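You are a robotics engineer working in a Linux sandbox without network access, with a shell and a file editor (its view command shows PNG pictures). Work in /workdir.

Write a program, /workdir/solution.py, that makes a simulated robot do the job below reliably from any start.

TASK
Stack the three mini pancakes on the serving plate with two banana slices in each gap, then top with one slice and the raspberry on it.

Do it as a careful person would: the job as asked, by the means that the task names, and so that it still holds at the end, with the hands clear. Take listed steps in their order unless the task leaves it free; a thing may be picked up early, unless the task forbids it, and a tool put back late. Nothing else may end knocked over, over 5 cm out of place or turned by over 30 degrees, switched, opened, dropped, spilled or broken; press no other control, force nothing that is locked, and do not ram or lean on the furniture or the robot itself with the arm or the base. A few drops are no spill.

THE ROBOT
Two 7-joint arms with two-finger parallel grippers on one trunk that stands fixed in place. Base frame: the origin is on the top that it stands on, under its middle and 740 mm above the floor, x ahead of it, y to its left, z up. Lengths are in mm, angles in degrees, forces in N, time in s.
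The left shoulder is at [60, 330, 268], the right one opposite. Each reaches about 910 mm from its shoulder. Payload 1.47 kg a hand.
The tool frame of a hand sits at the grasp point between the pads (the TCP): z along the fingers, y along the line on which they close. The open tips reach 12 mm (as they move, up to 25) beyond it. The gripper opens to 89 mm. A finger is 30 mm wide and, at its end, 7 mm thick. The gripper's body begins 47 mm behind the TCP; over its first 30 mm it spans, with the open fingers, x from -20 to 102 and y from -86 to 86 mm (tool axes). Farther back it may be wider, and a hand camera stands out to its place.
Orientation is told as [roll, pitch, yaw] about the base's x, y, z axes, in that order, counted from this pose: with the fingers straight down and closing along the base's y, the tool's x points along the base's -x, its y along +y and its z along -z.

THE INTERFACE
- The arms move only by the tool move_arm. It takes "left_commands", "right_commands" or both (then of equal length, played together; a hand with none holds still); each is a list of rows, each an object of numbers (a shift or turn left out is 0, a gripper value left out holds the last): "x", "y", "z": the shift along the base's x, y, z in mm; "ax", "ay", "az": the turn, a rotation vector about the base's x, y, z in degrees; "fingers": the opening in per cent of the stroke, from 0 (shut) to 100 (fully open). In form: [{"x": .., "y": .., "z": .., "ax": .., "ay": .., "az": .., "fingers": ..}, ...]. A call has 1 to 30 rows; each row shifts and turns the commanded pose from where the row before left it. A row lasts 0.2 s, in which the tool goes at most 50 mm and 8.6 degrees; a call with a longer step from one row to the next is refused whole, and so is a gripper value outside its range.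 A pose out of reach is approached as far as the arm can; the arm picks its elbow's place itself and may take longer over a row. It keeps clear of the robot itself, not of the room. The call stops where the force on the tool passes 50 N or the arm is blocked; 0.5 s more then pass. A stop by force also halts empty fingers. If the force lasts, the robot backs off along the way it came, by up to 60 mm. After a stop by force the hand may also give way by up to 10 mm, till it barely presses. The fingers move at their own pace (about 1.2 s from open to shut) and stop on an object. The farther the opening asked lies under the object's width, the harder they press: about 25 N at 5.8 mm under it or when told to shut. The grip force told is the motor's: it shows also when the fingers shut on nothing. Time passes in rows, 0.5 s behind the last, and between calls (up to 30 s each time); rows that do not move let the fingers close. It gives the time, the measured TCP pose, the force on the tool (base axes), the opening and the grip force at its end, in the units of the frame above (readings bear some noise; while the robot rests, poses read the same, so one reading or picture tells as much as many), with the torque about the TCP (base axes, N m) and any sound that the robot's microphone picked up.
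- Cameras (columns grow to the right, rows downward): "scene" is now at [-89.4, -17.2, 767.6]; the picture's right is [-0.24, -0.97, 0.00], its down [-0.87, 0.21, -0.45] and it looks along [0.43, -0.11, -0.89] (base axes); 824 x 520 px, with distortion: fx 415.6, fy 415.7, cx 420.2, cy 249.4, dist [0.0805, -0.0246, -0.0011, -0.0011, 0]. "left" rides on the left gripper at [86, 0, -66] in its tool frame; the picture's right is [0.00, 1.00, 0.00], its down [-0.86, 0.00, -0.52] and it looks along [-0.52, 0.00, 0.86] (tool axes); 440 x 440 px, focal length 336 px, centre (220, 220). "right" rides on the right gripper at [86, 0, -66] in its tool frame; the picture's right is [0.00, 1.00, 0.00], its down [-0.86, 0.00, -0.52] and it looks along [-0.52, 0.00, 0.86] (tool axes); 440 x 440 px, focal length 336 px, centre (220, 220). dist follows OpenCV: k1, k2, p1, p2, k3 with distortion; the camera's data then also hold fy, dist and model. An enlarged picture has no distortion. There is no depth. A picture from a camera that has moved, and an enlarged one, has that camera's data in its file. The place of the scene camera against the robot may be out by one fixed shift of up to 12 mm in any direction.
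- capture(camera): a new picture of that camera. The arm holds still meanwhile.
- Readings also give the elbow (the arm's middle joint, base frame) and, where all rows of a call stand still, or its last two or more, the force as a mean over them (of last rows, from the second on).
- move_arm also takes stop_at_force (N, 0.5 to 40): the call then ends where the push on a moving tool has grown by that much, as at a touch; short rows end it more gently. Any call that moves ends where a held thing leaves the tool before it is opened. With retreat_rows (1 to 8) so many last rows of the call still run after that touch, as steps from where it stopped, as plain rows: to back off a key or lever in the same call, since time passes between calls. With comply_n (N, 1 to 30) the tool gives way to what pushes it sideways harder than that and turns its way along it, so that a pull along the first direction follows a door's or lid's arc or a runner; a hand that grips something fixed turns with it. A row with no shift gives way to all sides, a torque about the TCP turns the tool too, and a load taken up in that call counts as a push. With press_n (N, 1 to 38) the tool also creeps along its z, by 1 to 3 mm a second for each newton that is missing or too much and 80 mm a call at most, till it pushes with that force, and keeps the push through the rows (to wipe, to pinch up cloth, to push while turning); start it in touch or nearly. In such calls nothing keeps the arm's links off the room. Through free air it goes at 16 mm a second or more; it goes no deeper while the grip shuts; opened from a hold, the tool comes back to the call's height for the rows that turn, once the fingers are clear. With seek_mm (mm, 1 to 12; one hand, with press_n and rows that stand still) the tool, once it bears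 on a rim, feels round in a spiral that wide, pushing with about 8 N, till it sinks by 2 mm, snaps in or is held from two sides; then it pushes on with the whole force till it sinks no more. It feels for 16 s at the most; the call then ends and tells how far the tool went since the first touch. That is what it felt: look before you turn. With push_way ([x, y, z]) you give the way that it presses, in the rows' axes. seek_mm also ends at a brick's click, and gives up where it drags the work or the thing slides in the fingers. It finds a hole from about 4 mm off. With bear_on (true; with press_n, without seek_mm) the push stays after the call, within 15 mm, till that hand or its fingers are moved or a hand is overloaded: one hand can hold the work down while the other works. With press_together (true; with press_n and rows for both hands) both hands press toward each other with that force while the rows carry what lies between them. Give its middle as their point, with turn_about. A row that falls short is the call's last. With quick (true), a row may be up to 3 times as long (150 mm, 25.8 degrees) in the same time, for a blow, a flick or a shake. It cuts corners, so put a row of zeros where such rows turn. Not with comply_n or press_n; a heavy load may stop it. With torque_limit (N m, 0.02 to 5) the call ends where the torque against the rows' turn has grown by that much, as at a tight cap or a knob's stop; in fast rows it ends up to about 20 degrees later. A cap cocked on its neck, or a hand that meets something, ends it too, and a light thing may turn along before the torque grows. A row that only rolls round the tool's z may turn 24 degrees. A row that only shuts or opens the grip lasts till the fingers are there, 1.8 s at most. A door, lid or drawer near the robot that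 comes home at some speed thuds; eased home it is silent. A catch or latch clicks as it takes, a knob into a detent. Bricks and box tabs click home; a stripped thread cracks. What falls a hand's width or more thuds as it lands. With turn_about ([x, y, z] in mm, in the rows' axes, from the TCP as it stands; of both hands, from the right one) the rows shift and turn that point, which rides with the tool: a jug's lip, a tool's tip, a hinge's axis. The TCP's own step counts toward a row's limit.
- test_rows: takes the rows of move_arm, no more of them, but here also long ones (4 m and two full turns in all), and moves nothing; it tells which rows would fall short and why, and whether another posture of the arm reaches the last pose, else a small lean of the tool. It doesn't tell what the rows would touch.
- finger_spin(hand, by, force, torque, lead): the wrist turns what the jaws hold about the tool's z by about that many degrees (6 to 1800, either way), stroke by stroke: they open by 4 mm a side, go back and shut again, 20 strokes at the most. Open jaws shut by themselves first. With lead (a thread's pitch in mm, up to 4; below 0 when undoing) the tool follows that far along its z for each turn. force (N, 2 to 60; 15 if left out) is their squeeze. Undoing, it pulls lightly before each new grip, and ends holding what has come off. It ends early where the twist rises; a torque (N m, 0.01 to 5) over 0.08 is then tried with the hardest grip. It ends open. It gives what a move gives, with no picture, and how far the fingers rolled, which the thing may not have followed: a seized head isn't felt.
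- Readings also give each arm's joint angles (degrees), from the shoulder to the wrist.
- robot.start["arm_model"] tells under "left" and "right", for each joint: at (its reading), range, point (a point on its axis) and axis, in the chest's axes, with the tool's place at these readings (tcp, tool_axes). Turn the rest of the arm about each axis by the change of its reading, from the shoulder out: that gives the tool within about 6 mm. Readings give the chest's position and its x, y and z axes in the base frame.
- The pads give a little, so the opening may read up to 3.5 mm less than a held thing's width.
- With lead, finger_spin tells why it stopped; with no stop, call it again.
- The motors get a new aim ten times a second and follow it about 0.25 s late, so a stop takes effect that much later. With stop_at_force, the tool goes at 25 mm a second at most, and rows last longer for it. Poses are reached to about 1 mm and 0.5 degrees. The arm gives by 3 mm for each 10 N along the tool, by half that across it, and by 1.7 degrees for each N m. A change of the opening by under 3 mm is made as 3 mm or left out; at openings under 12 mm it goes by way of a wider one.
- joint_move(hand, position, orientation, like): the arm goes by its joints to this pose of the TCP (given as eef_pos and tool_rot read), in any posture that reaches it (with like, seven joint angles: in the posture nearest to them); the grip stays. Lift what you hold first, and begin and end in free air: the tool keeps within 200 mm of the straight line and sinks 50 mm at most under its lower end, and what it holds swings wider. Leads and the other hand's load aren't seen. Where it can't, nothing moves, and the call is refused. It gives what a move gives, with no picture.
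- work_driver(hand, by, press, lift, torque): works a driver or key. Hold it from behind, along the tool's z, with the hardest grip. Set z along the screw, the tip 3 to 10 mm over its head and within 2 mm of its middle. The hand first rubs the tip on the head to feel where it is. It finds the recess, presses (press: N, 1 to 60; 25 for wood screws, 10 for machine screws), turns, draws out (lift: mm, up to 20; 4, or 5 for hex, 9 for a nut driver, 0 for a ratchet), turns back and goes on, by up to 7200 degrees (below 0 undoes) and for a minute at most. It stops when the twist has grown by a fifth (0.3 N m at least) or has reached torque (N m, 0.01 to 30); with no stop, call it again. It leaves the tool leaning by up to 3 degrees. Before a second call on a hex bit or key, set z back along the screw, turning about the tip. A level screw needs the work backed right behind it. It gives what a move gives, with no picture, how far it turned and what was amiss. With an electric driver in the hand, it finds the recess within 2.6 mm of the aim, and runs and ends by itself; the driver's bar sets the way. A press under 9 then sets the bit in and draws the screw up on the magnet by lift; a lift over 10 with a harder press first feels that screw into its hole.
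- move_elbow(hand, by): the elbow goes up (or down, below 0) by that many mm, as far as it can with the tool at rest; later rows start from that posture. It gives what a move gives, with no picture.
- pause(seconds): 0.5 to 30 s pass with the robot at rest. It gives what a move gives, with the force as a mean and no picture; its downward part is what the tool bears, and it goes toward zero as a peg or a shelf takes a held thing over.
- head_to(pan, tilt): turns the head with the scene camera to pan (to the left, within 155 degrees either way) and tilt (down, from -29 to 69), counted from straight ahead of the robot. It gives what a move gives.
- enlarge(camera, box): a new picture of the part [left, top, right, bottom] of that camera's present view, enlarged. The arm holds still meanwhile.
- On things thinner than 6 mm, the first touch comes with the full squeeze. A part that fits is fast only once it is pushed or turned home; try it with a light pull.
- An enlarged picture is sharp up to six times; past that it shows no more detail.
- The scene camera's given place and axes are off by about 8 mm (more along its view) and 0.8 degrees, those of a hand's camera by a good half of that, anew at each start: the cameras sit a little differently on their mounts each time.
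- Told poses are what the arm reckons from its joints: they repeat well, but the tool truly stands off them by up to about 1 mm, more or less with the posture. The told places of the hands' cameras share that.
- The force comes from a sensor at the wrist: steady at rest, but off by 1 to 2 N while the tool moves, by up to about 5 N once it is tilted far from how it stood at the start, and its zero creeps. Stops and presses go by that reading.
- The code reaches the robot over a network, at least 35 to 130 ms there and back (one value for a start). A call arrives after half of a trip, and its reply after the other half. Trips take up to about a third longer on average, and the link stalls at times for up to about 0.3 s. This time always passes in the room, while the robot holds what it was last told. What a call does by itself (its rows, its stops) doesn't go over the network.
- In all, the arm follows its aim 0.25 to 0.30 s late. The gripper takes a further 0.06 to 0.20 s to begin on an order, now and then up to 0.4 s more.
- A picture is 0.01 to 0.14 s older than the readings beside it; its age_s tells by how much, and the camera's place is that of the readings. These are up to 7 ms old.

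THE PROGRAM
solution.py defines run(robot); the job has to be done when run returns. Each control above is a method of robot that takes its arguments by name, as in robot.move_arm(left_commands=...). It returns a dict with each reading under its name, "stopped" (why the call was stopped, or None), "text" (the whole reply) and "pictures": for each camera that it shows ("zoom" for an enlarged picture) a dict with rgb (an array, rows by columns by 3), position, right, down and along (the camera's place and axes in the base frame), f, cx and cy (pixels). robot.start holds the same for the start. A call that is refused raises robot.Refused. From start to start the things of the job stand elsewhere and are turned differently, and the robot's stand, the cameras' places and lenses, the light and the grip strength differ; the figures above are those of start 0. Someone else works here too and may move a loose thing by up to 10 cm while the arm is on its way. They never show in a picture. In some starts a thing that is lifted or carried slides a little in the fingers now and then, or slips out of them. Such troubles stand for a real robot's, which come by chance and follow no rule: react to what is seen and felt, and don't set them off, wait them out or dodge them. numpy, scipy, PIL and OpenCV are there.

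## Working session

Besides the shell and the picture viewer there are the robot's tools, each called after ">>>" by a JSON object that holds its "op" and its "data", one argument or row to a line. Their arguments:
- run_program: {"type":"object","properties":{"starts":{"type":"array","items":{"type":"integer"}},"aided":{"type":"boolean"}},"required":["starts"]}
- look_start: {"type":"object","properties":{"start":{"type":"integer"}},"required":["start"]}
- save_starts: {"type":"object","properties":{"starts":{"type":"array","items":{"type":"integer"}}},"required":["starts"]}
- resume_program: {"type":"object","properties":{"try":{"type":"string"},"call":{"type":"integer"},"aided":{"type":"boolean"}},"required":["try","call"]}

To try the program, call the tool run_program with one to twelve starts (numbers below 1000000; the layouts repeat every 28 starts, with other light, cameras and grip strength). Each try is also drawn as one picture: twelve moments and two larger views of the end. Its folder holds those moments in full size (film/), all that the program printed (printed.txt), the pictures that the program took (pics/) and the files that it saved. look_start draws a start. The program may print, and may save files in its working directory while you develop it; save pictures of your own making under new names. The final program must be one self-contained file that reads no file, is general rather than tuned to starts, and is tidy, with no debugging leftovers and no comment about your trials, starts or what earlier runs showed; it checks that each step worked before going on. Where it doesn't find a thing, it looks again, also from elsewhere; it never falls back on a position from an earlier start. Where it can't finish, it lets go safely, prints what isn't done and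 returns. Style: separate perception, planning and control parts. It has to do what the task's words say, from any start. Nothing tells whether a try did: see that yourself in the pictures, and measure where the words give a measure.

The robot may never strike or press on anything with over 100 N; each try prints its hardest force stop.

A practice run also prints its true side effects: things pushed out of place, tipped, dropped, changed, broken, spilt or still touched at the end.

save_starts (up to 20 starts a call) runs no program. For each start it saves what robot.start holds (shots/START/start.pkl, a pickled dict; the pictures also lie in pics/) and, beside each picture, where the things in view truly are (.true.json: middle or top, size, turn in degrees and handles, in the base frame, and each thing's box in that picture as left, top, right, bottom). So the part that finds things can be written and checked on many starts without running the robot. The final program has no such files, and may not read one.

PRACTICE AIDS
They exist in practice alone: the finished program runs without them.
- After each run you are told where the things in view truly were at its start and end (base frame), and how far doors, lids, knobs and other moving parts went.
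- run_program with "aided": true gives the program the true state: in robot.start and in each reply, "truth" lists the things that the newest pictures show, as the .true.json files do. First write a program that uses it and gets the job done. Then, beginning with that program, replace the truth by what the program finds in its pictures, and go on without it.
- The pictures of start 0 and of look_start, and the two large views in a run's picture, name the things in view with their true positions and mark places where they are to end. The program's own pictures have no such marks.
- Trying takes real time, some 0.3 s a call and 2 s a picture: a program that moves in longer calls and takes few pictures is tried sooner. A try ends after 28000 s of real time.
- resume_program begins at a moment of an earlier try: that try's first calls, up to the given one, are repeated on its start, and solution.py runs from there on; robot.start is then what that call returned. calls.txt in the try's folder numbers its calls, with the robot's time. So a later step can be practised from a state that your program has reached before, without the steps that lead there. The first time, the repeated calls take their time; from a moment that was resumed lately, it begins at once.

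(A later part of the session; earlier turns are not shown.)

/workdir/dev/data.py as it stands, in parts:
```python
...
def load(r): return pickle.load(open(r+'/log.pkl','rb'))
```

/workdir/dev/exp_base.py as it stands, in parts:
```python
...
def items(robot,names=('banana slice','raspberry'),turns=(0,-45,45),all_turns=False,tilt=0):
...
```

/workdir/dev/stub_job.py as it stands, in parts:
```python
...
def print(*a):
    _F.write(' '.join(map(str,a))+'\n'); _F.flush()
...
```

```bash
cd /workdir && cat dev/stub_job.py && cat dev/lib.py dev/data.py && ls dev runs | head -100
```

```text
import pickle
class Mount: pass
LOG=[]
CUR={}
class View:
    def __init__(s,pic,place,axes,opening,mount):
        LOG.append(dict(pic=pic,place=place,axes=axes,opening=opening,truth=CUR['arm'].shot['truth'],side=CUR['arm'].side,tag=CUR['tag'],item=CUR.get('item')))
KN={'mini pancake':PANCAKE,'banana slice':SLICE,'raspberry':BERRY,'serving plate':PLATE}
_F=open('log.txt','w')
def print(*a):
    _F.write(' '.join(map(str,a))+'\n'); _F.flush()
def run(robot):
    try: job(robot)
    finally: pickle.dump(LOG,open('log.pkl','wb'))
def job(robot):
    arms=[Arm(robot,s) for s in('left','right')]
    def look(arm,tag,item=None):
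        CUR.update(arm=arm,tag=tag,item=None if item is None else (item.kind.name,item.centre.copy(),item.normal.copy())); arm.look(); return arm.shot['truth']
    def thing(t,board):
        th=Thing(KN[t['name']],np.array(t['centre'],float))
        if t['tilt']>8 and th.kind is not BERRY:
            a=min(t['tilt'],180-t['tilt'])
            l=board.local(th.centre); o=np.abs(l)-BOARD_HALF; k=np.argmax(o)
            d=heading(board.turn+90*k)*np.sign(l[k]); th.normal=d*np.sin(np.radians(a))+UP*np.cos(np.radians(a))
            if a<8: th.normal=UP.copy()
        if th.lean==0 and th.kind is not PLATE: th.centre[2]=max(t['foot_top_z'][0],0)+th.kind.height/2
        if th.kind is BERRY and t['tilt']>20: th.centre[2]=t['centre'][2]+0.5
        return th
    seen=[]
    for arm in arms:
        p=arm.pose
        arm.move(p.shifted([min(330-p.place[0],0),0,max(300-p.place[2],0)]))
        for y in (60,250,440):
            arm.move(Pose(np.array([320.,y*arm.outward,320]),0,-15))
            seen+=look(arm,'survey')
        arm.move(arm.rest)
    b=[t for t in seen if t['name']=='plating board'][0]; board=Board(np.array(b['centre'][:2]),b['yaw']+90)
    U={(t['name'],*t['centre']):t for t in seen if t['name'] in KN}
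    T=[thing(t,board) for t in U.values()]
    scene=Scene(board,[t for t in T if t.kind is PLATE][0],[t for t in T if t.kind is not PLATE],[a.base for a in arms])
    print(len(scene.loose))
    for arm in arms:
        c=scene.plate.centre+UP*7; b=bearing(c[:2]-arm.base)
        for tw,ti,d in ((0,-15,330),(-80,-5,250),(-30,15,250),(0,-15,190),(80,-5,250),(40,0,190)):
            g=aimed_pose(c,b+tw,ti,d)
            if not arm.reaches([g]): print('calib unreachable',arm.side,tw,ti,d); continue
            try: arm.move(g)
            except Setback as e: print('calib',e)
            look(arm,'calib',scene.plate)
        arm.move(arm.rest)
    def views(arm,th,tag,specs):
        b=bearing(th.centre[:2]-arm.base); tru=None
        for tw,ti,d in specs:
            g=aimed_pose(th.centre,b+tw,ti,d)
            if not arm.reaches([g]): print('   view unreachable',tag,arm.side,tw,ti,d,round(apart(th.centre,arm.base))); continue
            arm.move(g); tru=look(arm,tag,th)
        return tru
    def update(th,truth,tag):
        c=[thing(t,board) for t in truth if KN.get(t['name']) is th.kind]
        others=[o for o in scene.loose+scene.stacked if o is not th]
        c=[x for x in c if not any(np.linalg.norm(x.centre-o.centre)<5 for o in others)] or c
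        n=min(c,key=lambda x:np.linalg.norm(x.centre-th.centre)); d=np.linalg.norm(n.centre-th.centre)
        if d>2: print('  MOVED',tag,th.kind.name,th.centre,n.centre,n.lean)
        th.centre,th.normal=n.centre,n.normal
        return d
    fruit=np.mean([t.centre for t in scene.loose if t.kind is SLICE],0)
    pd=bearing(scene.plate.centre[:2]-min((a.base for a in arms),key=lambda b:apart(b,fruit)))
    active=None
    for attempt in range(20):
        target=next_target(scene,pd)
        if target is None: break
        th=min((t for t in scene.loose if t.kind is target.kind),key=lambda t:apart(t.centre,target.centre))
        stage=th.lean>0
        if stage: target=free_spot(scene,th,[a.base for a in arms])
        import time; t0=time.process_time()
        opts=transfers(scene,arms,th,target)
        print(attempt,th.kind.name,th.centre,round(th.lean),'->',target.centre.round(1),len(opts),round(time.process_time()-t0,2))
        tr=None
        for o in opts[:48]:
            if active is not None and active is not o.arm:
                active.move(active.rest); active=None
            held=in_hand(th,o.pick)
            if o.arm.reaches([o.pick.shifted(UP*100),o.pick,o.pick.shifted(UP*40),viewing_pose(o.place,held),o.place]): tr=o; break
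            print('   unreachable',o.arm.side,round(o.pick.azimuth),o.pick.tilt,round(o.place.azimuth))
        if tr is None: print('NO PLAN'); return
        arm=active=tr.arm
        print('  ',arm.side,round(tr.cost,1),'pick',round(tr.pick.azimuth),tr.pick.tilt,'place',round(tr.place.azimuth),round(tr.place.tilt))
        try:
            hi=tr.pick.shifted(UP*100)
            arm.move(arm.pose.shifted(UP*max(TRAVEL_HEIGHT-arm.pose.place[2],0)),hi.shifted(UP*max(TRAVEL_HEIGHT-hi.place[2],0)),opening=89)
            if stage: views(arm,th,'side',((0,-15,220),(-60,5,180),(60,5,180)))
            arm.move(hi,opening=approach_opening(th.kind))
            if update(th,look(arm,'high',th),'high')>5: continue
            pick=grasp_pose(th,tr.pick.azimuth,tr.pick.tilt)
            arm.move(pick.shifted(UP*HOVER))
            if update(th,look(arm,'low',th),'low')>5: continue
            arm.settle(pick.shifted(UP*(th.top+6-th.bottom)))
            left=arm.lower(pick)
            print('   lowered',round(left,1),(arm.pose.place-pick.place).round(1),arm.read('force'),arm.reading['stopped'],arm.read('joint angles'))
            if update(th,look(arm,'down',th),'down')>5: arm.move(hi); continue
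            ok=arm.grip(th.kind); held=in_hand(th,arm.pose)
            print('   grip',ok,arm.trace,arm.read('opening'),arm.read('finger_force'),arm.read('force'))
            arm.move(pick.shifted(UP*40),step=15)
            def inh(tag):
                tr_=look(arm,tag,carried(held,arm.pose)); e=carried(held,arm.pose)
                c=min((t for t in tr_ if KN.get(t['name']) is th.kind),key=lambda t:np.linalg.norm(t['centre']-e.centre))
                print('   ',tag,(arm.axes.T@(c['centre']-e.centre)).round(1),'tilt',c['tilt'],'exp',round(e.lean),'ff',arm.read('finger_force'),arm.read('opening'))
            inh('lift')
            place=setting_pose(held,target,tr.place.azimuth,tr.place.tilt)
            arm.move(viewing_pose(place,held),step=30)
            inh('over')
            update(scene.plate,arm.shot['truth'],'plate')
            arm.move(place.shifted(UP*(HOVER+10)),place.shifted(UP*14),step=20)
            arm.settle(place.shifted(UP*14))
            left=arm.lower(place)
            print('   set',round(left,1),(arm.pose.place-place.place).round(1),arm.read('force'),arm.reading['stopped'],arm.read('joint angles'))
            arm.set_opening(2*th.kind.radius+8)
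            arm.move(place.shifted(UP*(HOVER+10)),viewing_pose(place,held),step=20)
            th.centre,th.normal=target.centre.copy(),UP.copy()
            tru=look(arm,'after',th)
            if not stage:
                arm.move(arm.pose.shifted(UP*30),opening=89)
                views(arm,th,'inspect',((0,-15,190),(55 if attempt%2 else -55,15,170)))
            update(th,tru,'after'); print('   err',(th.centre-target.centre).round(1),th.lean)
            if not stage and np.linalg.norm(th.centre-target.centre)<8:
                scene.loose.remove(th)
                L=scene.layers
                if L and len(L[-1])<RECIPE[len(L)-1][1]: L[-1].append(th)
                else: L.append([th])
        except Setback as e:
            print('  SETBACK',e,arm.pose.place,arm.read('finger_force'),arm.reading['text'][-300:])
            arm.set_opening(approach_opening(th.kind))
            arm.move(arm.pose.shifted(UP*60))
            th.centre=arm.pose.place*[1,1,0]+UP*20
            update(th,look(arm,'lost',th),'lost')
    active.move(active.pose.shifted(UP*60)); look(active,'final'); active.move(active.rest)
import sys,time; sys.path.insert(0,'/workdir/dev')
from data import *; from sheet import sheet
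for p in ('p0_head','p1_see','p2_plan'): exec(compile(open(f'/workdir/dev/{p}.py').read(),p,'exec'),globals())
KN={'mini pancake':PANCAKE,'banana slice':SLICE,'raspberry':BERRY,'serving plate':PLATE}
def told(l):
    p=l['pic']; return Mount(l['axes'].T@(np.array(p['position'])-l['place']),l['axes'].T@np.column_stack([p['right'],p['down'],p['along']]))
def V(l,m): return View(l['pic'],l['place'],l['axes'],l['opening'],m[l['side']])
def setup(L,verbose=False):
    m={s:told([l for l in L if l['side']==s][0]) for s in('left','right')}
    sv=[l for l in L if l['tag']=='survey']; t0=time.process_time()
    plate=find_plate([V(l,m) for l in sv]); t1=time.process_time()
    tp=[t for l in L for t in l['truth'] if t['name']=='serving plate'][0]['centre']
    if verbose: print('plate',(plate.centre-tp).round(1),round(t1-t0,1),end=' | ')
    for s in m:
        m0=m[s]; m[s],mt=calibrate([V(l,m) for l in L if l['tag']=='calib' and l['side']==s],plate)
        if verbose: print(s,(m[s].position-m0.position).round(1),np.degrees(Rotation.from_matrix(m[s].axes@m0.axes.T).as_rotvec()).round(2),(mt.thing.centre-tp)[:2].round(1),round(mt.support,2),end=' | ')
    t2=time.process_time(); board=find_board([V(l,m) for l in sv]); tb=[t for l in L for t in l['truth'] if t['name']=='plating board'][0]
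    if verbose: print('board',board.centre-tb['centre'][:2],round(board.turn-tb['yaw']-90,1),round(t2-t1,1),round(time.process_time()-t2,1))
    return m,mt.thing,board
def draw(view,things,col=(0,255,0),im=None,k=1):
    if im is None:
        im=cv2.resize(view.rgb.clip(0,255).astype(np.uint8),None,fx=k,fy=k)
    for t in things:
        h=cv2.convexHull((((view.project(shape(t,view.eye))+.5)*k-.5)*16).astype(np.int32)); cv2.polylines(im,[h],True,col,1,cv2.LINE_AA,4)
    return im
def cal(r):
    m,p,c,t=pickle.load(open('/workdir/view/cal.pkl','rb'))[r]; return {s:Mount(*x) for s,x in m.items()},Thing(PLATE,p),Board(c,t)
def true_thing(t,board):
    th=Thing(KN[t['name']],np.array(t['centre'],float))
    a=min(t['tilt'],180-t['tilt'])
    if a>8 and th.kind is not BERRY:
        l=board.local(th.centre); o=np.abs(l)-BOARD_HALF; k=np.argmax(o)
        d=heading(board.turn+90*k)*np.sign(l[k]); th.normal=d*np.sin(np.radians(a))+UP*np.cos(np.radians(a))
    elif th.kind is PANCAKE and th.centre[2]<26: th.centre[2]-=.5
    return th
def item(l,board):
    n={'pancake':'mini pancake'}.get(l['item'][0],l['item'][0])
    return true_thing(min((t for t in l['truth'] if t['name']==n),key=lambda t:np.linalg.norm(t['centre']-l['item'][1])),board)
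import pickle,glob,numpy as np
RUNS=sorted(glob.glob('/workdir/runs/019_start*')+glob.glob('/workdir/runs/020_start*'))
def load(r): return pickle.load(open(r+'/log.pkl','rb'))
dev:
an3.py
an4.py
an5.py
data.py
exp_base.py
exp_fast.py
exp_grip.py
exp_grip2.py
exp_grip3.py
exp_grip4.py
exp_grip5.py
exp_grip6.py
explib.py
lib.py
mont.py
p0_head.py
p1_see.py
p2_plan.py
p3_ctrl.py
sheet.py
stats.py
stub_job.py
t1.py
t2.py
t3.py
t4.py
t5.py
tint.py

runs:
003_start1
004_start1
005_start0
005_start1
006_start0
006_start1
007_start0
008_start0
008_start13
008_start8
009_start0
009_start10
009_start20
009_start8
010_start0
010_start20
010_start8
011_start0
012_start0
013_start0
013_start1
013_start11
013_start13
013_start14
013_start20
013_start21
013_start4
013_start6
013_start8
014_start0
015_start0
015_start11
015_start14
015_start17
015_start19
015_start22
015_start24
015_start25
015_start4
015_start6
016_start0
016_start11
016_start17
016_start20
016_start25
016_start4
016_start6
017_start0
017_start17
017_start20
018_start0
018_start1
018_start17
018_start20
018_start21
018_start25
019_start18
019_start2
019_start5
019_start9
020_start12
020_start15
020_start18
020_start25
020_start3
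020_start7
```

```bash
cd /workdir && cat dev/t3.py dev/t4.py dev/t2.py dev/sheet.py dev/mont.py; ls runs/020_start12 runs/020_start12/* | head -40; cat runs/020_start12/log.txt | head -80
```

```text
from lib import *
ims=[];lab=[]
for r in RUNS:
    L=load(r); m,p,b=cal(r); sv=[l for l in L if l['tag']=='survey']; t0=time.process_time()
    T={(t['name'],*t['centre']) for l in sv for t in l['truth'] if t['name'] in KN and KN[t['name']] is not PLATE}
    hits={t:[] for t in T}; fp=[]
    for l in sv:
        v=V(l,m)
        for K in (PANCAKE,SLICE,BERRY):
            for c in spot(v,K,BOARD_TOP+K.height/2,b.centre-BOARD_HALF-110,b.centre+BOARD_HALF+[20,110]):
                mt=fit_level([v],Thing(K,c),6)
                n=[t for t in T if KN[t[0]] is K and apart(t[1:],c)<K.radius+8]
                if n: hits[n[0]].append(f'{mt.support:.1f}')
                else:
                    fp.append(f'{K.name[:3]}{c[:2].round()}{mt.support:.1f}')
                    if mt.support>.4: ims.append(draw(v,[mt.thing])); lab.append(r[-7:]+fp[-1])
    print(r[-7:],round(time.process_time()-t0,1),*[f"{t[0][:3]}{t[3]:.0f}:"+','.join(h) for t,h in sorted(hits.items())]); print('    FP',len(fp),*sorted(fp,key=lambda f:f[-3:])[-4:])
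ims and sheet(ims[:15],5,360,'/workdir/view/a.png',lab[:15])
from lib import *
ims=[];lab=[]; R={}
for r in RUNS:
    L=load(r); m,p,b=cal(r)
    sv=[l for l in L if l['tag']=='side']
    if sv:
        th=item(sv[0],b); vs=[V(l,m) for l in sv]; t0=time.process_time()
        c=min(spot(vs[0],th.kind,19,th.centre[:2]-60,th.centre[:2]+60),key=lambda c:apart(c,th.centre))
        mt=fit_any(vs,Thing(th.kind,c)); n=mt.thing.normal
        if 'start18' in r: ims+=[draw(v,[th],(255,0,0),draw(v,[mt.thing],k=3),k=3)[330:750,450:870] for v in vs]; lab+=['']*3
        print(r[-7:],th.kind.name,len(vs),(mt.thing.centre-th.centre).round(1),'lean',round(mt.thing.lean),round(th.lean),'dir',round(bearing(n)),round(bearing(th.normal)),round(mt.support,2),'flat',round(fit_level(vs,lying(th.kind,c,14),12).support,2),round(time.process_time()-t0,1))
    for i,l in enumerate(L):
        if l['tag'] in('lift','over','after'):
            if l['tag']!='after':
                e=Thing(*[{k.name:k for k in KN.values()}[l['item'][0]],*l['item'][1:]]); held=Thing(e.kind,l['axes'].T@(e.centre-l['place']),l['axes'].T@e.normal)
                th=item(l,b); real=np.linalg.norm(th.centre-e.centre)<8
            else: real=False
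            v=V(l,m); mt=fit_held(v,held); d=l['axes'].T@(mt.thing.centre-l['place'])-held.centre
            pitch=np.degrees(np.arccos(min(1,abs(mt.thing.normal@l['axes']@held.normal))))
            err=l['axes'].T@(mt.thing.centre-th.centre) if real else np.zeros(3)
            R.setdefault((held.kind.name,real),[]).append([*err,pitch,mt.support])
            if (real and (mt.support<.6 or np.abs(err).max()>3.5)) or (not real and mt.support>.4): ims.append(draw(v,[mt.thing])); lab.append(f'{r[-7:]} {i} {real} {mt.support:.2f} {err.round()}')
for k,v in sorted(R.items()): v=np.array(v); print(k,len(v),v.mean(0).round(2),v.std(0).round(2),v[:,4].min().round(2),v[:,4].max().round(2))
print(len(ims)); sheet(ims[:15],5,360,'/workdir/view/b.png',lab[:15])
from lib import *
R={}; bad=[]; rng=np.random.default_rng(0); tt=[]
for r in RUNS:
    L=load(r); m,p,b=cal(r)
    for i,l in enumerate(L):
        if l['tag'] not in('high','low','down','after','inspect'): continue
        th=item(l,b)
        if th.lean>0 or apart(th.centre,l['item'][1])>15: continue
        v=V(l,m); t0=time.process_time(); mt=fit_level([v],replace(th,centre=th.centre+[*rng.uniform(-3,3,2),0]),8); tt.append(time.process_time()-t0)
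        e=mt.thing.centre-th.centre; az=bearing(l['axes'][:,1])+90
        sc=v.focal/np.linalg.norm(th.centre-v.eye); ed=trace(v,v.likeness(th.kind),shape(mt.thing,v.eye),5,True); res=misfit(v.project(shape(mt.thing,v.eye)),ed)/sc
        R.setdefault((th.kind.name,l['tag']),[]).append([e@heading(az),e@heading(az+90),mt.support,np.median(res),res.std()])
        if (np.linalg.norm(e)>2.5 and 'start18' not in r) or mt.support<.6: bad.append((draw(v,[th],(255,0,0),draw(v,[mt.thing])),f"{r[-7:]} {i} {l['tag']} {e[:2].round(1)} {mt.support:.2f}"))
for k,v in sorted(R.items()): v=np.array(v); print(k,len(v),v.mean(0).round(2),v.std(0).round(2),v[:,2].min().round(2))
print(len(bad),np.mean(tt)); sheet([b[0] for b in bad[:20]],5,360,'/workdir/view/a.png',[b[1] for b in bad[:20]])
import pickle,sys,numpy as np,cv2
def sheet(ims,cols,size,out,labels=None):
    ims=[cv2.resize(np.ascontiguousarray(i),(size,size),interpolation=cv2.INTER_AREA) for i in ims]
    if labels:
        for i,l in zip(ims,labels): cv2.putText(i,str(l),(3,12),0,0.42,(0,255,255),1,cv2.LINE_AA)
    while len(ims)%cols: ims.append(np.zeros_like(ims[0]))
    cv2.imwrite(out,np.vstack([np.hstack(ims[k:k+cols]) for k in range(0,len(ims),cols)])[...,::-1])
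if __name__=='__main__':
    L=pickle.load(open(sys.argv[1],'rb')); idx=eval(sys.argv[2])
    sheet([L[i]['pic']['rgb'] for i in idx],int(sys.argv[3]),int(sys.argv[4]),'view/a.png',[f"{i} {L[i]['tag']}" for i in idx])
import sys,cv2,numpy as np,os
out,cols,size=sys.argv[1],int(sys.argv[2]),int(sys.argv[3])
ims=[]
for f in sys.argv[4:]:
    im=cv2.imread(f); h,w=im.shape[:2]; s=size/max(h,w)
    im=cv2.resize(im,None,fx=s,fy=s,interpolation=cv2.INTER_AREA)
    c=np.zeros((size,size,3),np.uint8); c[:im.shape[0],:im.shape[1]]=im[:size,:size]
    p=f.split('/'); cv2.putText(c,(p[-3][-9:]+' ' if len(p)>2 else '')+p[-1][:-4],(3,14),0,0.45,(0,255,255),1); ims.append(c)
while len(ims)%cols: ims.append(np.zeros_like(ims[0]))
cv2.imwrite(out,np.vstack([np.hstack(ims[i:i+cols]) for i in range(0,len(ims),cols)]))
runs/020_start12/calls.txt
runs/020_start12/film.png
runs/020_start12/log.pkl
runs/020_start12/log.txt
runs/020_start12/printed.txt
runs/020_start12/solution.py

runs/020_start12:
calls.txt
film
film.png
log.pkl
log.txt
pics
printed.txt
solution.py

runs/020_start12/film:
00_0s.png
01_30s.png
02_60s.png
03_84s.png
04_107s.png
05_134s.png
06_176s.png
07_218s.png
08_270s.png
09_335s.png
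10_438s.png
11_541s.png

runs/020_start12/pics:
000_left.json
000_left.png
000_right.json
000_right.png
000_scene.json
000_scene.png
006_left.json
006_left.png
9
calib unreachable right -30 15 250
0 pancake [309.  404.   19.5] 0 -> [301.  238.   24.5] 24 0.11
   left 0.0 pick 17 0 place -21 0
   lowered 0.9 [0.5 0.3 0.7] [-0.1, 0.2, 0.1] None [53.5, -80.3, -85.2, 163.5, -82.6, 82.3, 53.4]
   grip True [0.07, 0.0, 0.2, 0.9] 56.4 1.1 [0.0, 0.0, 0.4]
    lift [-0.6  0.3  0.2] tilt 0 exp 0 ff 0.5 56.4
    over [0.  0.2 0.1] tilt 0 exp 0 ff 0.6 56.4
   set 0.6 [-0.   0.4  0.4] [-0.1, 0.0, -0.1] None [89.2, -73.5, -82.9, 164.0, -78.3, 76.1, 51.9]
   err [0. 0. 0.] 0.0
1 banana slice [262. -80.  19.] 0 -> [306.9 251.8  35. ] 48 0.16
   left 0.0 pick -64 0 place -18 0
   lowered 0.8 [-0.3 -0.7 -0.3] [-0.1, 0.0, 0.1] None [172.0, -55.6, -102.9, 125.8, -66.4, 61.3, 43.7]
   grip True [0.1, 0.03, 0.6] 26.4 0.6 [-0.1, 0.1, 0.1]
    lift [ 0.5  0.3 -0. ] tilt 0 exp 0 ff 0.6 26.4
    over [ 0.3  0.5 -0.3] tilt 0 exp 0 ff 0.4 26.4
   set 1.1 [ 0.1 -0.3 -1.1] [0.0, 0.1, -0.1] None [83.7, -65.6, -78.3, 164.1, -71.6, 69.5, 49.2]
   err [ 0.1 -0.8  0. ] 0.0
2 banana slice [ 344. -112.   19.] 0 -> [294.4 223.8  35. ] 48 0.16
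   right 1.8 pick 38 0 place 67 0
   lowered 0.6 [-0.1  0.  -0.6] [0.0, 0.0, 0.0] None [-63.8, -7.8, 103.9, 151.7, 16.7, 27.3, -12.0]
   grip True [0.03, 0.4] 26.7 0.1 [-0.2, -0.2, 0.1]
    lift [ 0.9 -0.3  0.1] tilt 0 exp 0 ff 1.0 26.7
    over [ 0.8 -0.8  0.1] tilt 1 exp 0 ff 0.1 26.7
   set 0.9 [-0.6 -0.4 -0.5] [-0.1, -0.3, 0.1] None [-78.7, -46.2, 136.5, 93.1, 37.0, 55.9, -21.7]
   err [-1.4  0.2  0. ] 0.0
3 pancake [381.  533.   19.5] 0 -> [300.5 237.8  45.5] 24 0.12
   left 0.0 pick 32 0 place -21 0
   lowered 0.5 [ 0.1  0.4 -0.2] [-0.1, 0.2, 0.0] None [60.6, -81.1, -89.4, 140.4, -84.0, 83.6, 53.2]
   grip True [0.03, 0.07, 0.57, 1.0] 56.4 1.5 [-0.1, 0.3, 0.6]
    lift [ 0.3 -0.6 -0.1] tilt 0 exp 0 ff 0.7 56.4
    over [-0.3 -0.6 -0.6] tilt 0 exp 0 ff 0.3 56.4
   set 0.8 [ 0.4 -0.7  0.2] [-0.2, 0.1, -0.1] None [88.1, -72.4, -77.3, 163.8, -73.0, 76.8, 51.0]
   err [0.5 0.2 0. ] 0.0
4 banana slice [ 399. -207.   19.] 0 -> [306.9 251.8  56. ] 48 0.2
   left 1.2 pick -73 0 place -18 0
   lowered 0.8 [0.1 0.3 0.8] [0.1, 0.0, 0.0] None [70.3, 45.8, -16.8, 83.7, 15.0, 52.7, -23.9]
   grip True [0.07, 0.2, 0.13, 0.67] 26.0 0.3 [0.1, -0.1, 0.0]
    lift [-0.3 -0.5 -0.5] tilt 0 exp 0 ff 0.7 26.0
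    over [-0.3 -0.1  0.4] tilt 1 exp 0 ff 0.6 26.0
   set 0.8 [0.1 0.8 0. ] [0.0, -0.2, -0.1] None [46.1, -30.8, -34.8, 168.9, -26.9, 40.4, 18.7]
   err [0.1 1.2 0. ] 0.0
5 banana slice [ 244. -221.   19.] 0 -> [295.9 225.1  56. ] 48 0.22
   right 2.4 pick 31 0 place 67 0
   lowered 0.2 [-0.   0.  -0.2] [0.4, -0.1, 0.0] None [-132.5, 30.5, 153.0, 179.2, -26.3, 31.0, 16.4]
   grip True [0.07, 0.2, 0.17, 0.6] 26.0 0.7 [0.0, 0.2, 0.3]
    lift [ 0.4 -0.4  0.2] tilt 0 exp 0 ff 0.5 26.0
    over [ 0.8 -0.9  0.4] tilt 0 exp 0 ff 0.2 26.0
   set 0.5 [ 0.5 -0.1 -0. ] [0.2, 0.0, 0.2] None [-89.9, -39.0, 151.1, 92.6, 22.0, 54.4, -13.4]
   err [0.1 0.9 0. ] 0.0
6 pancake [271.  568.   19.5] 0 -> [301.2 238.8  66.5] 24 0.08
   left 0.0 pick 48 0 place -21 0
   lowered 0.5 [0.2 0.  0.5] [0.0, 0.0, -0.1] None [29.7, -29.1, -87.1, 156.3, -52.4, 37.4, 37.2]
   grip True [0.07, 0.03, 0.07, ('EV', [0.1], 56.4, 'stopped in row 1 (left hand): the held thing left the tool; the commanded pose is now the measured one'), ('EV', [5.8], 55.2, None), 2.37] 53.9 2.3 [-0.1, 0.1, 2.0]
    lift [ 0.9 -0.1  0.8] tilt 0 exp 0 ff 1.6 53.9
    over [ 0.8 -0.   0. ] tilt 0 exp 0 ff 2.0 53.9
   set 0.7 [-0.6 -0.3  0. ] [-0.2, 0.0, -0.4] None [55.1, -34.5, -40.9, 168.1, -32.2, 44.1, 23.3]
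   err [ 0.8 -0.8  0. ] 0.0
7 banana slice [ 335. -282.   13.] 46 -> [ 337.2 -219.    19. ] 30 0.34
   right 4.0 pick 90 -20 place 7 22
   lowered 1.0 [ 0.6  0.5 -0.5] [-0.7, 0.2, -0.2] None [-113.1, 52.5, 86.1, 162.8, -59.7, 40.7, -59.1]
   grip True [0.13, 0.03, 0.6] 26.4 0.5 [-0.5, 0.3, 0.4]
    lift [-0.6  0.1  0.3] tilt 44 exp 44 ff 0.1 26.4
    over [-0.6  0.8 -0. ] tilt 3 exp 3 ff 1.1 26.4
   set 0.8 [-0.7  0.4  0.2] [0.8, -0.4, 0.6] None [-98.6, -9.3, 118.2, 144.5, 15.6, 54.0, -0.7]
   err [-1.2  0.   0. ] 0.0
8 banana slice [ 336. -219.   19.] 0 -> [302. 238.  77.] 48 0.2
   left 0.6 pick -63 0 place -21 0
   lowered 1.0 [-0.8 -0.3  0.5] [-0.3, 0.2, -0.1] None [78.8, 42.4, -19.4, 90.6, 17.3, 49.9, -10.5]
   grip True [0.47] 26.7 0.7 [-0.2, 0.2, -0.1]
    lift [ 0.5  0.9 -0.2] tilt 0 exp 0 ff 0.5 26.7
    over [0.3 0.7 0.3] tilt 0 exp 0 ff 0.3 26.7
   set 0.2 [ 0.   0.1 -0.1] [-0.1, 0.1, -0.1] None [53.1, -36.6, -37.3, 167.1, -29.3, 47.5, 21.8]
   err [ 0. -1.  0.] 0.0
9 raspberry [ 403. -262.   23.] 0 -> [302. 237.  91.] 48 0.19
   right 0.8 pick 41 0 place 67 0
   lowered 0.8 [ 0.3  0.4 -0.6] [0.3, 0.2, 0.2] None [-80.6, 33.0, 85.6, 149.6, -54.4, 41.7, 9.2]
   grip True [0.03, 0.07, 0.07, 0.67] 20.1 0.8 [0.4, 0.1, 0.0]
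    lift [-0.3  0.2 -0.3] tilt 0 exp 0 ff 0.6 20.1
    over [ 0.2  0.2 -0.3] tilt 1 exp 1 ff 1.3 20.1
```

View /workdir/start0/pics/000_scene.png

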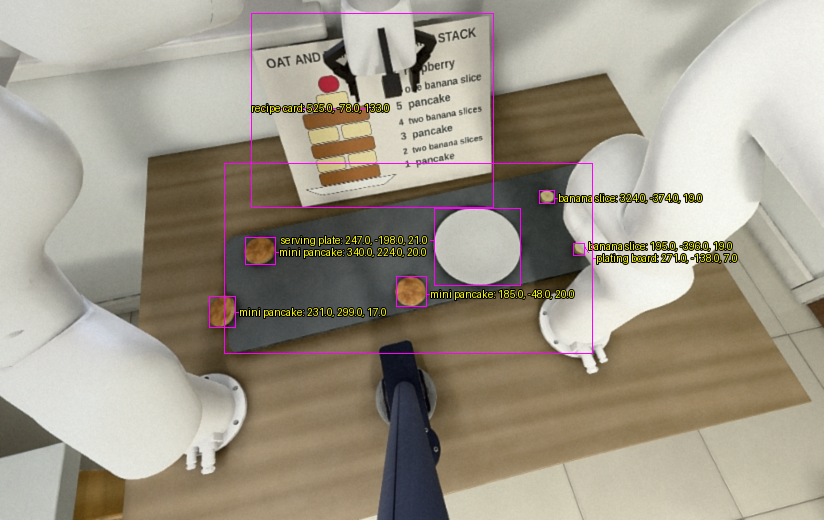

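```bash
cd /workdir && python3 -c "
import pickle,numpy as np
s=pickle.load(open('shots/0/start.pkl','rb'))
print(s.keys())
for side in ('left','right'):
    m=s['arm_model'][side]
    for k,v in m.items(): print(side,k,np.round(np.array(v),2).tolist())
"; sed -n 1,60p runs/020_start12/calls.txt | cut -c1-200; cat runs/020_start12/printed.txt | head
```

```text
dict_keys(['stopped', 'text', 'time_s', 'left_eef_pos', 'left_tool_rot', 'left_force', 'left_moment', 'left_opening', 'left_finger_force', 'left_joint angles', 'left_elbow', 'right_eef_pos', 'right_tool_rot', 'right_force', 'right_moment', 'right_opening', 'right_finger_force', 'right_joint angles', 'right_elbow', 'chest position', 'chest axes', 'head pan, tilt', 'pictures', 'arm_model'])
left at [40.66, 17.95, 5.9, 88.44, -1.87, 73.73, -133.24]
left range [[-175.0, 175.0], [-116.0, 118.0], [-175.0, 175.0], [-3.0, 181.0], [-175.0, 175.0], [-95.0, 178.0], [-175.0, 175.0]]
left point [[60.0, 330.0, 0.0], [60.0, 330.0, 0.0], [128.5, 271.2, 278.8], [162.7, 234.7, 262.7], [404.5, -19.0, 240.9], [404.5, -19.0, 240.9], [456.4, -74.4, 143.9]]
left axis [[0.0, 0.0, -1.0], [0.65, 0.76, 0.0], [-0.23, 0.2, -0.95], [0.72, 0.69, -0.03], [-0.66, 0.7, 0.28], [0.73, 0.68, -0.0], [0.0, -0.0, 1.0]]
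1 6.6 s move_arm
2 11.0 s move_arm
3 16.6 s move_arm
4 16.7 s capture
5 18.7 s move_arm
6 18.8 s capture
7 20.4 s move_arm
8 20.5 s capture
9 22.7 s move_arm
10 24.2 s move_arm
11 29.9 s move_arm
12 29.9 s capture
13 31.6 s move_arm
14 31.7 s capture
15 33.3 s move_arm
16 33.4 s capture
17 35.4 s move_arm
18 35.5 s test_rows
19 38.1 s move_arm
20 38.2 s capture
21 38.3 s test_rows
22 41.1 s move_arm
23 41.2 s capture
24 41.3 s test_rows
25 43.5 s move_arm
26 43.6 s capture
27 43.8 s test_rows
28 46.1 s move_arm
29 46.2 s capture
30 46.2 s test_rows
31 49.1 s move_arm
32 49.2 s capture
33 49.3 s test_rows
34 51.1 s move_arm
35 51.2 s capture
36 54.4 s move_arm
37 54.5 s test_rows
38 60.1 s move_arm
39 60.2 s capture
40 60.3 s test_rows
41 63.8 s move_arm
42 63.9 s capture
43 64.0 s test_rows
44 64.1 s test_rows
45 67.0 s move_arm
46 67.0 s capture
47 67.1 s test_rows
48 70.1 s move_arm
49 70.2 s capture
50 70.3 s test_rows
51 72.2 s move_arm
52 72.3 s capture
53 78.6 s move_arm
54 78.8 s test_rows
55 81.6 s move_arm
56 83.0 s move_arm
57 83.0 s capture
58 84.0 s move_arm
59 84.2 s capture
60 85.2 s move_armTraceback (most recent call last):
    return bound(*args, **kwds)
numpy._core._exceptions._UFuncOutputCastingError: Cannot cast ufunc 'multiply' output from dtype('float64') to dtype('bool') with casting rule 'same_kind'

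During handling of the above exception, another exception occurred:

Traceback (most recent call last):
  File "<string>", line 7, in <module>
    for k,v in m.items(): print(side,k,np.round(np.array(v),2).tolist())
                                       ~~~~~~~~^^^^^^^^^^^^^^^
numpy._core._exceptions._UFuncOutputCastingError: Cannot cast ufunc 'multiply' output from dtype('float64') to dtype('bool') with casting rule 'same_kind'
```

```bash
cd /workdir && grep -h "lowered\|   set" runs/019_*/log.txt runs/020_*/log.txt | awk -F'None' '{print $2}' | tr -d '[],' | awk '{print int(($3>0?$3:-$3)/10)*10}' | sort -n | uniq -c; python3 - <<'E'
import glob,json,numpy as np
P=[]
for d in sorted(glob.glob('/workdir/shots/*'),key=lambda x:int(x.split('/')[-1])):
    n=int(d.split('/')[-1])
    if n>=28: continue
    T={}
    for f in glob.glob(d+'/pics/*.true.json')+glob.glob(d+'/*.true.json'):
        j=json.load(open(f))
        j=j if isinstance(j,list) else j.get('things',j)
        for t in j: T[(t['name'],*t['centre'])]=t
    pl=[k for k in T if k[0]=='serving plate']
    for p in pl: print(n,p[1:3],round(np.hypot(p[1]-60,p[2]-330)),round(np.hypot(p[1]-60,p[2]+330)))
E
```

```text
     21 0
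     29 10
     20 20
     10 30
     19 40
      8 50
     10 60
     21 70
     34 80
      7 90
      4 100
      6 110
      1 120
      1 130
      2 150
0 (247.0, -198.0) 560 229
1 (359.0, -129.0) 548 360
2 (312.0, -171.0) 561 298
3 (240.0, -140.0) 503 262
4 (261.0, -148.0) 519 271
5 (349.0, -164.0) 572 333
6 (245.0, -110.0) 477 287
7 (310.0, -181.0) 569 291
8 (246.0, -110.0) 478 288
9 (248.0, -140.0) 506 267
10 (256.0, -114.0) 485 292
11 (317.0, -173.0) 565 301
12 (301.0, 238.0) 258 617
13 (245.0, -178.0) 541 239
14 (246.0, -122.0) 489 279
15 (374.0, -133.0) 559 371
16 (284.0, -160.0) 539 281
17 (249.0, -184.0) 548 239
18 (245.0, -160.0) 524 251
19 (235.0, -198.0) 556 219
20 (244.0, -151.0) 515 257
21 (339.0, -135.0) 542 340
22 (313.0, -157.0) 549 306
23 (341.0, 246.0) 293 641
24 (321.0, -130.0) 529 329
25 (278.0, -161.0) 537 276
26 (263.0, -193.0) 561 245
27 (325.0, -139.0) 539 327
```

```bash
cd /workdir && python3 -c "
import pickle,numpy as np
s=pickle.load(open('shots/0/start.pkl','rb'))
for side in ('left','right'):
    m=s['arm_model'][side]
    for k,v in m.items(): print(side,k,v)
print(s['arm_model'].keys())
"; grep -h "lowered\|   set" runs/019_start2/log.txt runs/020_start7/log.txt runs/020_start3/log.txt| awk -F'None' '{print $2}'
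```

```text
left at [40.66, 17.95, 5.9, 88.44, -1.87, 73.73, -133.24]
left range [[-175.0, 175.0], [-116.0, 118.0], [-175.0, 175.0], [-3.0, 181.0], [-175.0, 175.0], [-95.0, 178.0], [-175.0, 175.0]]
left point [[60.0, 330.0, 0.0], [60.0, 330.0, 0.0], [128.5, 271.2, 278.8], [162.7, 234.7, 262.7], [404.5, -19.0, 240.9], [404.5, -19.0, 240.9], [456.4, -74.4, 143.9]]
left axis [[0.0, 0.0, -1.0], [0.6515, 0.7586, 0.0], [-0.2338, 0.2008, -0.9513], [0.7222, 0.6909, -0.0317], [-0.6571, 0.6997, 0.2805], [0.7289, 0.6846, -0.0003], [0.0005, -0.0001, 1.0]]
left slides [False, False, False, False, False, False, False]
left tcp [456.4, -74.4, -5.9]
left tool_axes [[-1.0, 0.0006, 0.0005], [0.0006, 1.0, 0.0001], [-0.0005, 0.0001, -1.0]]
right at [-79.62, -15.49, -8.01, 118.65, -2.2, 76.69, 93.14]
right range [[-175.0, 175.0], [-116.0, 118.0], [-175.0, 175.0], [-3.0, 181.0], [-175.0, 175.0], [-95.0, 178.0], [-175.0, 175.0]]
right point [[60.0, -330.0, 0.0], [60.0, -330.0, 0.0], [45.9, -253.0, 282.4], [47.7, -303.6, 296.3], [64.1, -654.4, 292.9], [64.1, -654.4, 292.9], [68.3, -730.3, 195.9]]
right axis [[0.0, 0.0, 1.0], [0.9836, 0.1803, 0.0], [-0.0482, 0.2627, 0.9637], [0.9982, 0.0463, 0.0372], [0.0537, -0.9717, -0.23], [0.9985, 0.0552, -0.0001], [-0.0001, -0.0003, -1.0]]
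right slides [False, False, False, False, False, False, False]
right tcp [68.3, -730.3, 46.1]
right tool_axes [[-1.0, -0.0004, 0.0001], [-0.0004, 1.0, -0.0003], [-0.0001, -0.0003, -1.0]]
dict_keys(['left', 'right'])
 [16.0, 18.0, 49.6, 138.5, -25.9, 32.4, 18.7]
 [-8.5, -12.1, 45.2, 163.2, 19.5, 26.7, -13.5]
 [-42.1, -8.4, 43.1, 161.4, 13.2, 25.3, 35.8]
 [-9.6, -12.5, 45.1, 159.7, 17.3, 30.6, -12.3]
 [-27.1, -45.5, 23.9, 181.1, 21.1, 54.2, -13.5]
 [-13.2, -17.1, 47.6, 156.4, 17.9, 47.0, -13.8]
 [12.6, -44.0, -39.3, 181.0, -34.7, 52.4, 21.8]
 [58.5, -10.7, -27.5, 157.6, -6.9, 42.0, 5.2]
 [56.0, -8.5, -28.1, 163.8, -9.7, 24.3, 7.2]
 [72.5, 29.5, -10.5, 106.2, 7.8, 45.1, -5.5]
 [0.1, -44.1, -59.9, 177.0, -57.1, 45.7, 35.7]
 [71.4, -17.2, -41.8, 158.7, -19.6, 35.9, 14.3]
 [59.2, -13.2, -92.7, 153.1, -27.8, 29.2, 35.3]
 [70.0, -25.4, -43.3, 164.0, -27.9, 38.4, 19.7]
 [28.2, -37.1, -40.7, 181.2, -41.8, 36.2, 24.6]
 [83.5, 28.6, -22.8, 105.7, 14.2, 48.5, -9.5]
 [44.7, -37.6, -101.6, 145.1, -33.3, 50.1, 62.8]
 [37.1, -27.1, -83.3, 164.3, -99.8, 18.3, 72.6]
 [51.3, -22.7, -84.9, 156.3, -43.9, 33.5, 31.5]
 [74.2, -26.7, -44.8, 159.5, -27.4, 43.8, 20.7]
 [26.7, -44.0, -77.1, 165.4, -63.9, 48.8, 43.8]
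 [80.1, -31.3, -49.9, 158.2, -32.9, 48.2, 25.2]
 [2.7, -1.6, 62.8, 155.8, 3.0, 25.0, -1.9]
 [-6.1, -12.9, 41.3, 164.3, 19.9, 27.0, -14.5]
 [-22.3, -17.7, 24.7, 170.8, 17.8, 26.3, -12.4]
 [-5.7, -13.4, 39.9, 161.0, 16.9, 30.8, -12.2]
 [-19.6, -25.1, 22.0, 173.1, 12.0, 51.7, -8.5]
 [-7.7, -3.1, 39.1, 149.6, 2.3, 53.1, -1.7]
 [28.1, 44.7, 46.8, 102.3, -40.7, 51.6, 25.5]
 [-90.4, 31.3, 113.2, 161.5, -45.6, 41.5, 32.6]
 [-138.1, 47.0, 96.5, 159.8, -66.7, 52.5, 46.5]
 [-88.6, 31.4, 114.0, 158.3, -43.2, 44.2, 31.8]
 [-167.1, 77.2, 99.4, 167.5, -70.2, 85.7, 50.5]
 [-75.3, 51.1, 104.0, 153.4, -51.4, 68.7, 40.5]
 [-14.1, -25.7, -24.8, 179.3, 19.9, 43.8, 37.9]
 [16.6, -12.4, -5.2, 166.4, -2.0, 30.8, 1.5]
 [15.2, -13.3, -3.9, 169.3, -2.3, 24.0, 1.8]
 [50.0, 29.2, 15.6, 103.4, -10.0, 48.8, 6.5]
 [-145.2, 89.8, 89.5, 141.9, -70.5, 90.4, 86.7]
 [-168.1, 25.5, 129.1, 171.1, -68.0, 31.8, 100.8]
 [-142.3, 70.2, 95.6, 162.1, -78.2, 72.7, 52.2]
 [-82.9, 53.4, 111.0, 157.5, -56.6, 63.9, 42.7]
 [-115.7, 48.9, 89.8, 151.1, -67.0, 54.7, 92.1]
 [-84.8, 52.8, 113.9, 157.3, -54.0, 64.3, 41.3]
 [54.1, -3.0, 8.9, 158.5, 1.3, 24.9, -0.8]
 [60.5, 22.5, 8.7, 121.3, -5.5, 36.0, 3.7]
 [73.3, -38.8, -83.5, 158.8, -60.4, 45.4, 117.9]
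 [112.0, -48.6, -75.8, 162.4, -62.9, 55.1, 44.5]
 [39.7, -63.2, -78.9, 169.4, -62.8, 66.6, 82.7]
 [114.2, -49.7, -75.0, 160.3, -53.7, 64.6, 40.9]
 [92.6, 37.9, -21.0, 99.7, 18.1, 45.6, -11.6]
 [76.8, -26.4, -37.5, 169.5, -27.4, 35.1, 18.6]
 [50.3, -17.4, -68.4, 161.4, -34.1, 29.6, 54.3]
 [84.7, -27.7, -43.9, 165.0, -30.2, 39.7, 21.7]
 [46.7, -39.0, -90.2, 152.5, -60.5, 46.1, 42.8]
 [82.7, -37.6, -44.1, 170.2, -37.2, 45.0, 26.3]
 [25.2, -9.6, -10.0, 165.3, -3.4, 24.4, 2.2]
 [56.0, 18.1, 13.7, 119.8, -6.3, 42.7, 4.5]
 [33.8, -51.3, -96.8, 146.5, -48.4, 60.3, 69.6]
 [28.9, -15.8, -50.4, 167.0, -91.4, 37.1, 134.3]
 [48.9, -52.4, -86.6, 155.9, -70.0, 57.4, 48.7]
 [92.0, -43.8, -51.6, 165.5, -42.0, 53.6, 30.9]
 [31.7, -63.6, -78.5, 169.7, -73.8, 66.2, 48.0]
 [93.8, -47.2, -51.6, 164.5, -42.7, 57.9, 32.6]
```

```bash
cd /workdir && for f in runs/018_*/log.txt runs/019_*/log.txt runs/020_*/log.txt; do awk -v f=$f '/^[0-9]+ (pan|ban|ras)/{k=$2} /grip/{print substr(f,6,12),k,$0}' $f; done | sed 's/stopped in row 1 (\(left\|right\) hand): the held thing left the tool; the commanded pose is now the measured one/LEFT/' | cut -c1-170 | sort -k2,2 -s | awk '{$3="";print}' | sed 's/\[[-0-9., ]*\]$//' | head -150
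```

```text
019_start18/ banana  True [0.0, 0.03, 0.13, 0.37] 26.1 0.5 
019_start18/ banana  True [0.07, 0.03, 0.43] 26.4 0.6 
019_start18/ banana  True [0.07, 0.07, 0.0, 0.4] 25.7 0.5 
019_start18/ banana  True [0.1, 0.03, 0.13, 0.27, ('EV', [0.1], 25.7, 'LEFT'), 0.23, 0.73] 25.1 0.7 
019_start2/l banana  True [0.03, 0.03, 0.1, 0.07, 0.6] 25.6 0.3 
019_start2/l banana  False [0.03, 0.07, 0.07, 0.07, 0.1, 0.1, 0.03, 0.03, 0.03, 0.1] 24.0 0.1 
019_start2/l banana  True [0.03, 0.23, 0.83] 26.8 0.5 
019_start2/l banana  True [0.03, 0.03, 0.37] 26.4 0.6 
019_start2/l banana  True [0.07, 0.0, 0.53] 26.4 0.7 
019_start2/l banana  True [0.03, 0.6] 26.8 0.1 
019_start2/l banana  True [0.03, 0.77] 26.8 1.0 
019_start5/l banana  True [0.03, 0.6] 26.7 0.9 
019_start5/l banana  True [0.03, 0.07, 0.07, 0.03, 0.77] 25.6 1.1 
019_start5/l banana  True [0.03, 0.03, 0.07, 0.2, 0.03, 0.77] 25.6 0.9 
019_start5/l banana  True [0.0, 0.2, 0.03, 0.37] 26.0 0.5 
019_start5/l banana  True [0.03, 0.0, 0.03, 0.8] 26.0 0.8 
019_start9/l banana  True [0.07, 0.03, 0.03, 0.43] 26.4 0.2 
019_start9/l banana  True [0.03, 0.3] 26.4 0.3 
019_start9/l banana  True [0.2, 0.4] 26.8 0.6 
019_start9/l banana  True [0.1, 0.57] 26.8 0.6 
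019_start9/l banana  True [0.03, 0.13, 0.17, 0.73] 25.9 0.5 
020_start12/ banana  True [0.1, 0.03, 0.6] 26.4 0.6 
020_start12/ banana  True [0.03, 0.4] 26.7 0.1 
020_start12/ banana  True [0.07, 0.2, 0.13, 0.67] 26.0 0.3 
020_start12/ banana  True [0.07, 0.2, 0.17, 0.6] 26.0 0.7 
020_start12/ banana  True [0.13, 0.03, 0.6] 26.4 0.5 
020_start12/ banana  True [0.47] 26.7 0.7 
020_start15/ banana  True [0.03, 0.13, 0.03, 0.83] 26.0 0.7 
020_start15/ banana  True [0.07, 0.33] 26.8 0.2 
020_start15/ banana  True [0.03, 0.07, 0.03, 1.0] 26.0 0.8 
020_start15/ banana  True [0.07, 0.07, 0.4] 26.4 0.8 
020_start15/ banana  True [0.07, 0.03, 0.0, 0.2, 0.57] 26.4 0.5 
020_start18/ banana  True [0.1, 0.07, 0.07, 0.17, 0.57] 26.4 0.8 
020_start18/ banana  True [0.33] 27.7 0.3 
020_start18/ banana  True [0.07, 0.6] 26.7 1.3 
020_start18/ banana  True [0.07, 0.13, 0.07, 0.33] 25.7 0.0 
020_start18/ banana  True [0.1, 0.8] 26.7 0.9 
020_start18/ banana  True [0.03, 0.27, 0.17, 0.6] 26.1 0.5 
020_start18/ banana  True [0.07, 0.03, 0.37] 26.4 0.1 
020_start25/ banana  True [0.07, 0.07, 0.07, 0.03, 0.07, 1.1] 25.5 1.1 
020_start25/ banana  True [0.07, 0.07, 0.33] 26.4 0.0 
020_start25/ banana  True [0.33] 26.7 0.4 
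020_start25/ banana  True [0.1, 0.07, 0.03, 0.27, ('EV', [13.2], 23.1, None), 0.1, 0.03, 0.27, 1.1] 24.0 1.5 
020_start25/ banana  True [0.07, 0.07, 0.0, 0.07, 0.63] 25.5 0.3 
020_start3/l banana  True [0.1, 0.1, 0.1, 0.07, 1.23] 25.6 1.1 
020_start3/l banana  True [0.07, 0.13, 0.17, 0.6] 26.0 0.9 
020_start3/l banana  True [0.07, 0.13, 0.03, 0.53] 26.4 0.6 
020_start3/l banana  True [0.03, 0.03, 0.03, 0.5] 26.0 0.7 
020_start3/l banana  True [0.03, 0.5] 26.8 0.5 
020_start3/l banana  True [0.03, 0.07, 0.5] 26.4 0.6 
020_start7/l banana  True [0.03, 0.1, 0.07, 0.1, 0.8] 25.6 0.7 
020_start7/l banana  True [0.07, 0.1, 0.07, 0.23, ('EV', [14.2], 22.7, None), 0.37] 25.6 0.0 
020_start7/l banana  True [0.03, 0.0, 0.07, 0.37] 25.9 0.0 
020_start7/l banana  True [0.0, 0.07, 0.1, 0.63] 26.2 0.8 
020_start7/l banana  True [0.07, 0.03, 0.07, 0.67] 25.9 0.6 
020_start7/l banana  True [0.13, 0.1, 0.67] 26.2 0.6 
019_start18/ pancake  True [0.0, 0.13, 0.1, 1.03] 56.4 1.2 
019_start18/ pancake  True [0.07, 0.07, 0.33, 0.37, 0.9] 55.4 0.7 
019_start18/ pancake  True [0.07, 0.03, 0.43, 0.83] 56.4 1.0 
019_start2/l pancake  True [0.07, 0.03, 0.63] 57.2 0.8 
019_start2/l pancake  True [0.03, 0.07, 0.13, 0.77] 56.4 0.6 
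019_start2/l pancake  True [0.07, 0.07, 0.47, 0.27, 0.43, 0.9] 55.2 0.8 
019_start5/l pancake  True [0.03, 0.0, 0.33, 0.73] 56.4 0.6 
019_start5/l pancake  True [0.07, 0.07, 0.67] 57.3 0.6 
019_start5/l pancake  True [0.0, 0.07, 0.43, 0.57, 1.0] 56.0 1.4 
019_start5/l pancake  True [0.0, 0.13, 0.87] 57.3 0.9 
019_start9/l pancake  True [0.07, 0.07, 0.67] 57.1 0.8 
019_start9/l pancake  True [0.07, 0.07, 0.47, 0.63] 56.4 0.4 
019_start9/l pancake  True [0.07, 0.07, 0.53, 0.77] 56.4 0.9 
020_start12/ pancake  True [0.07, 0.0, 0.2, 0.9] 56.4 1.1 
020_start12/ pancake  True [0.03, 0.07, 0.57, 1.0] 56.4 1.5 
020_start12/ pancake  True [0.07, 0.03, 0.07, ('EV', [0.1], 56.4, 'LEFT'), ('EV', [5.8], 55.2, None), 2.37] 53.9 2.3 
020_start15/ pancake  True [0.03, 0.07, 0.03, 0.67] 56.4 0.5 
020_start15/ pancake  True [0.0, 0.0, 0.5, 0.7] 56.4 0.7 
020_start15/ pancake  True [0.13, 0.03, 0.0, 0.7] 56.4 0.7 
020_start18/ pancake  True [0.0, 0.07, 0.03, 1.0] 56.4 1.2 
020_start18/ pancake  True [0.03, 0.0, 0.63] 57.1 0.8 
020_start18/ pancake  True [0.13, 0.07, 0.87] 57.1 1.0 
020_start25/ pancake  True [0.07, 0.1, 0.07, 0.77] 56.4 0.9 
020_start25/ pancake  True [0.1, 0.03, 0.67] 57.3 0.5 
020_start25/ pancake  True [0.03, 0.07, 0.33, 0.83] 56.4 0.7 
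020_start3/l pancake  True [0.13, 0.07, 0.0, 0.73] 56.4 0.6 
020_start3/l pancake  True [0.07, 0.23, 0.8] 57.2 0.7 
020_start3/l pancake  True [0.07, 0.03, 0.27, 0.67] 56.4 0.7 
020_start7/l pancake  True [0.0, 0.0, 0.7] 57.3 0.7 
020_start7/l pancake  True [0.1, 0.07, 0.03, 0.47, 2.03] 54.7 2.3 
020_start7/l pancake  True [0.03, 0.17, 0.07, 0.8] 56.3 1.2 
020_start7/l pancake  True [0.1, 0.03, 0.07, 0.87] 56.3 0.8 
019_start2/l raspberry  True [0.0, 0.03, 0.03, 1.0] 20.0 1.3 
019_start5/l raspberry  True [0.07, 0.83] 20.9 1.2 
019_start9/l raspberry  True [0.07, 0.07, 0.17, 0.5] 20.4 0.4 
020_start12/ raspberry  True [0.03, 0.07, 0.07, 0.67] 20.1 0.8 
020_start15/ raspberry  True [0.03, 0.8] 20.8 0.7 
020_start18/ raspberry  True [0.13, 0.1, 0.07, 0.07, 1.1] 19.1 0.8 
020_start25/ raspberry  True [0.07, 0.03, 0.03, 0.07, 0.97] 19.5 0.5 
020_start3/l raspberry  True [0.07, 0.03, 0.47] 20.4 0.4 
020_start7/l raspberry  True [0.0, 0.07, 0.37] 19.8 0.6 
```

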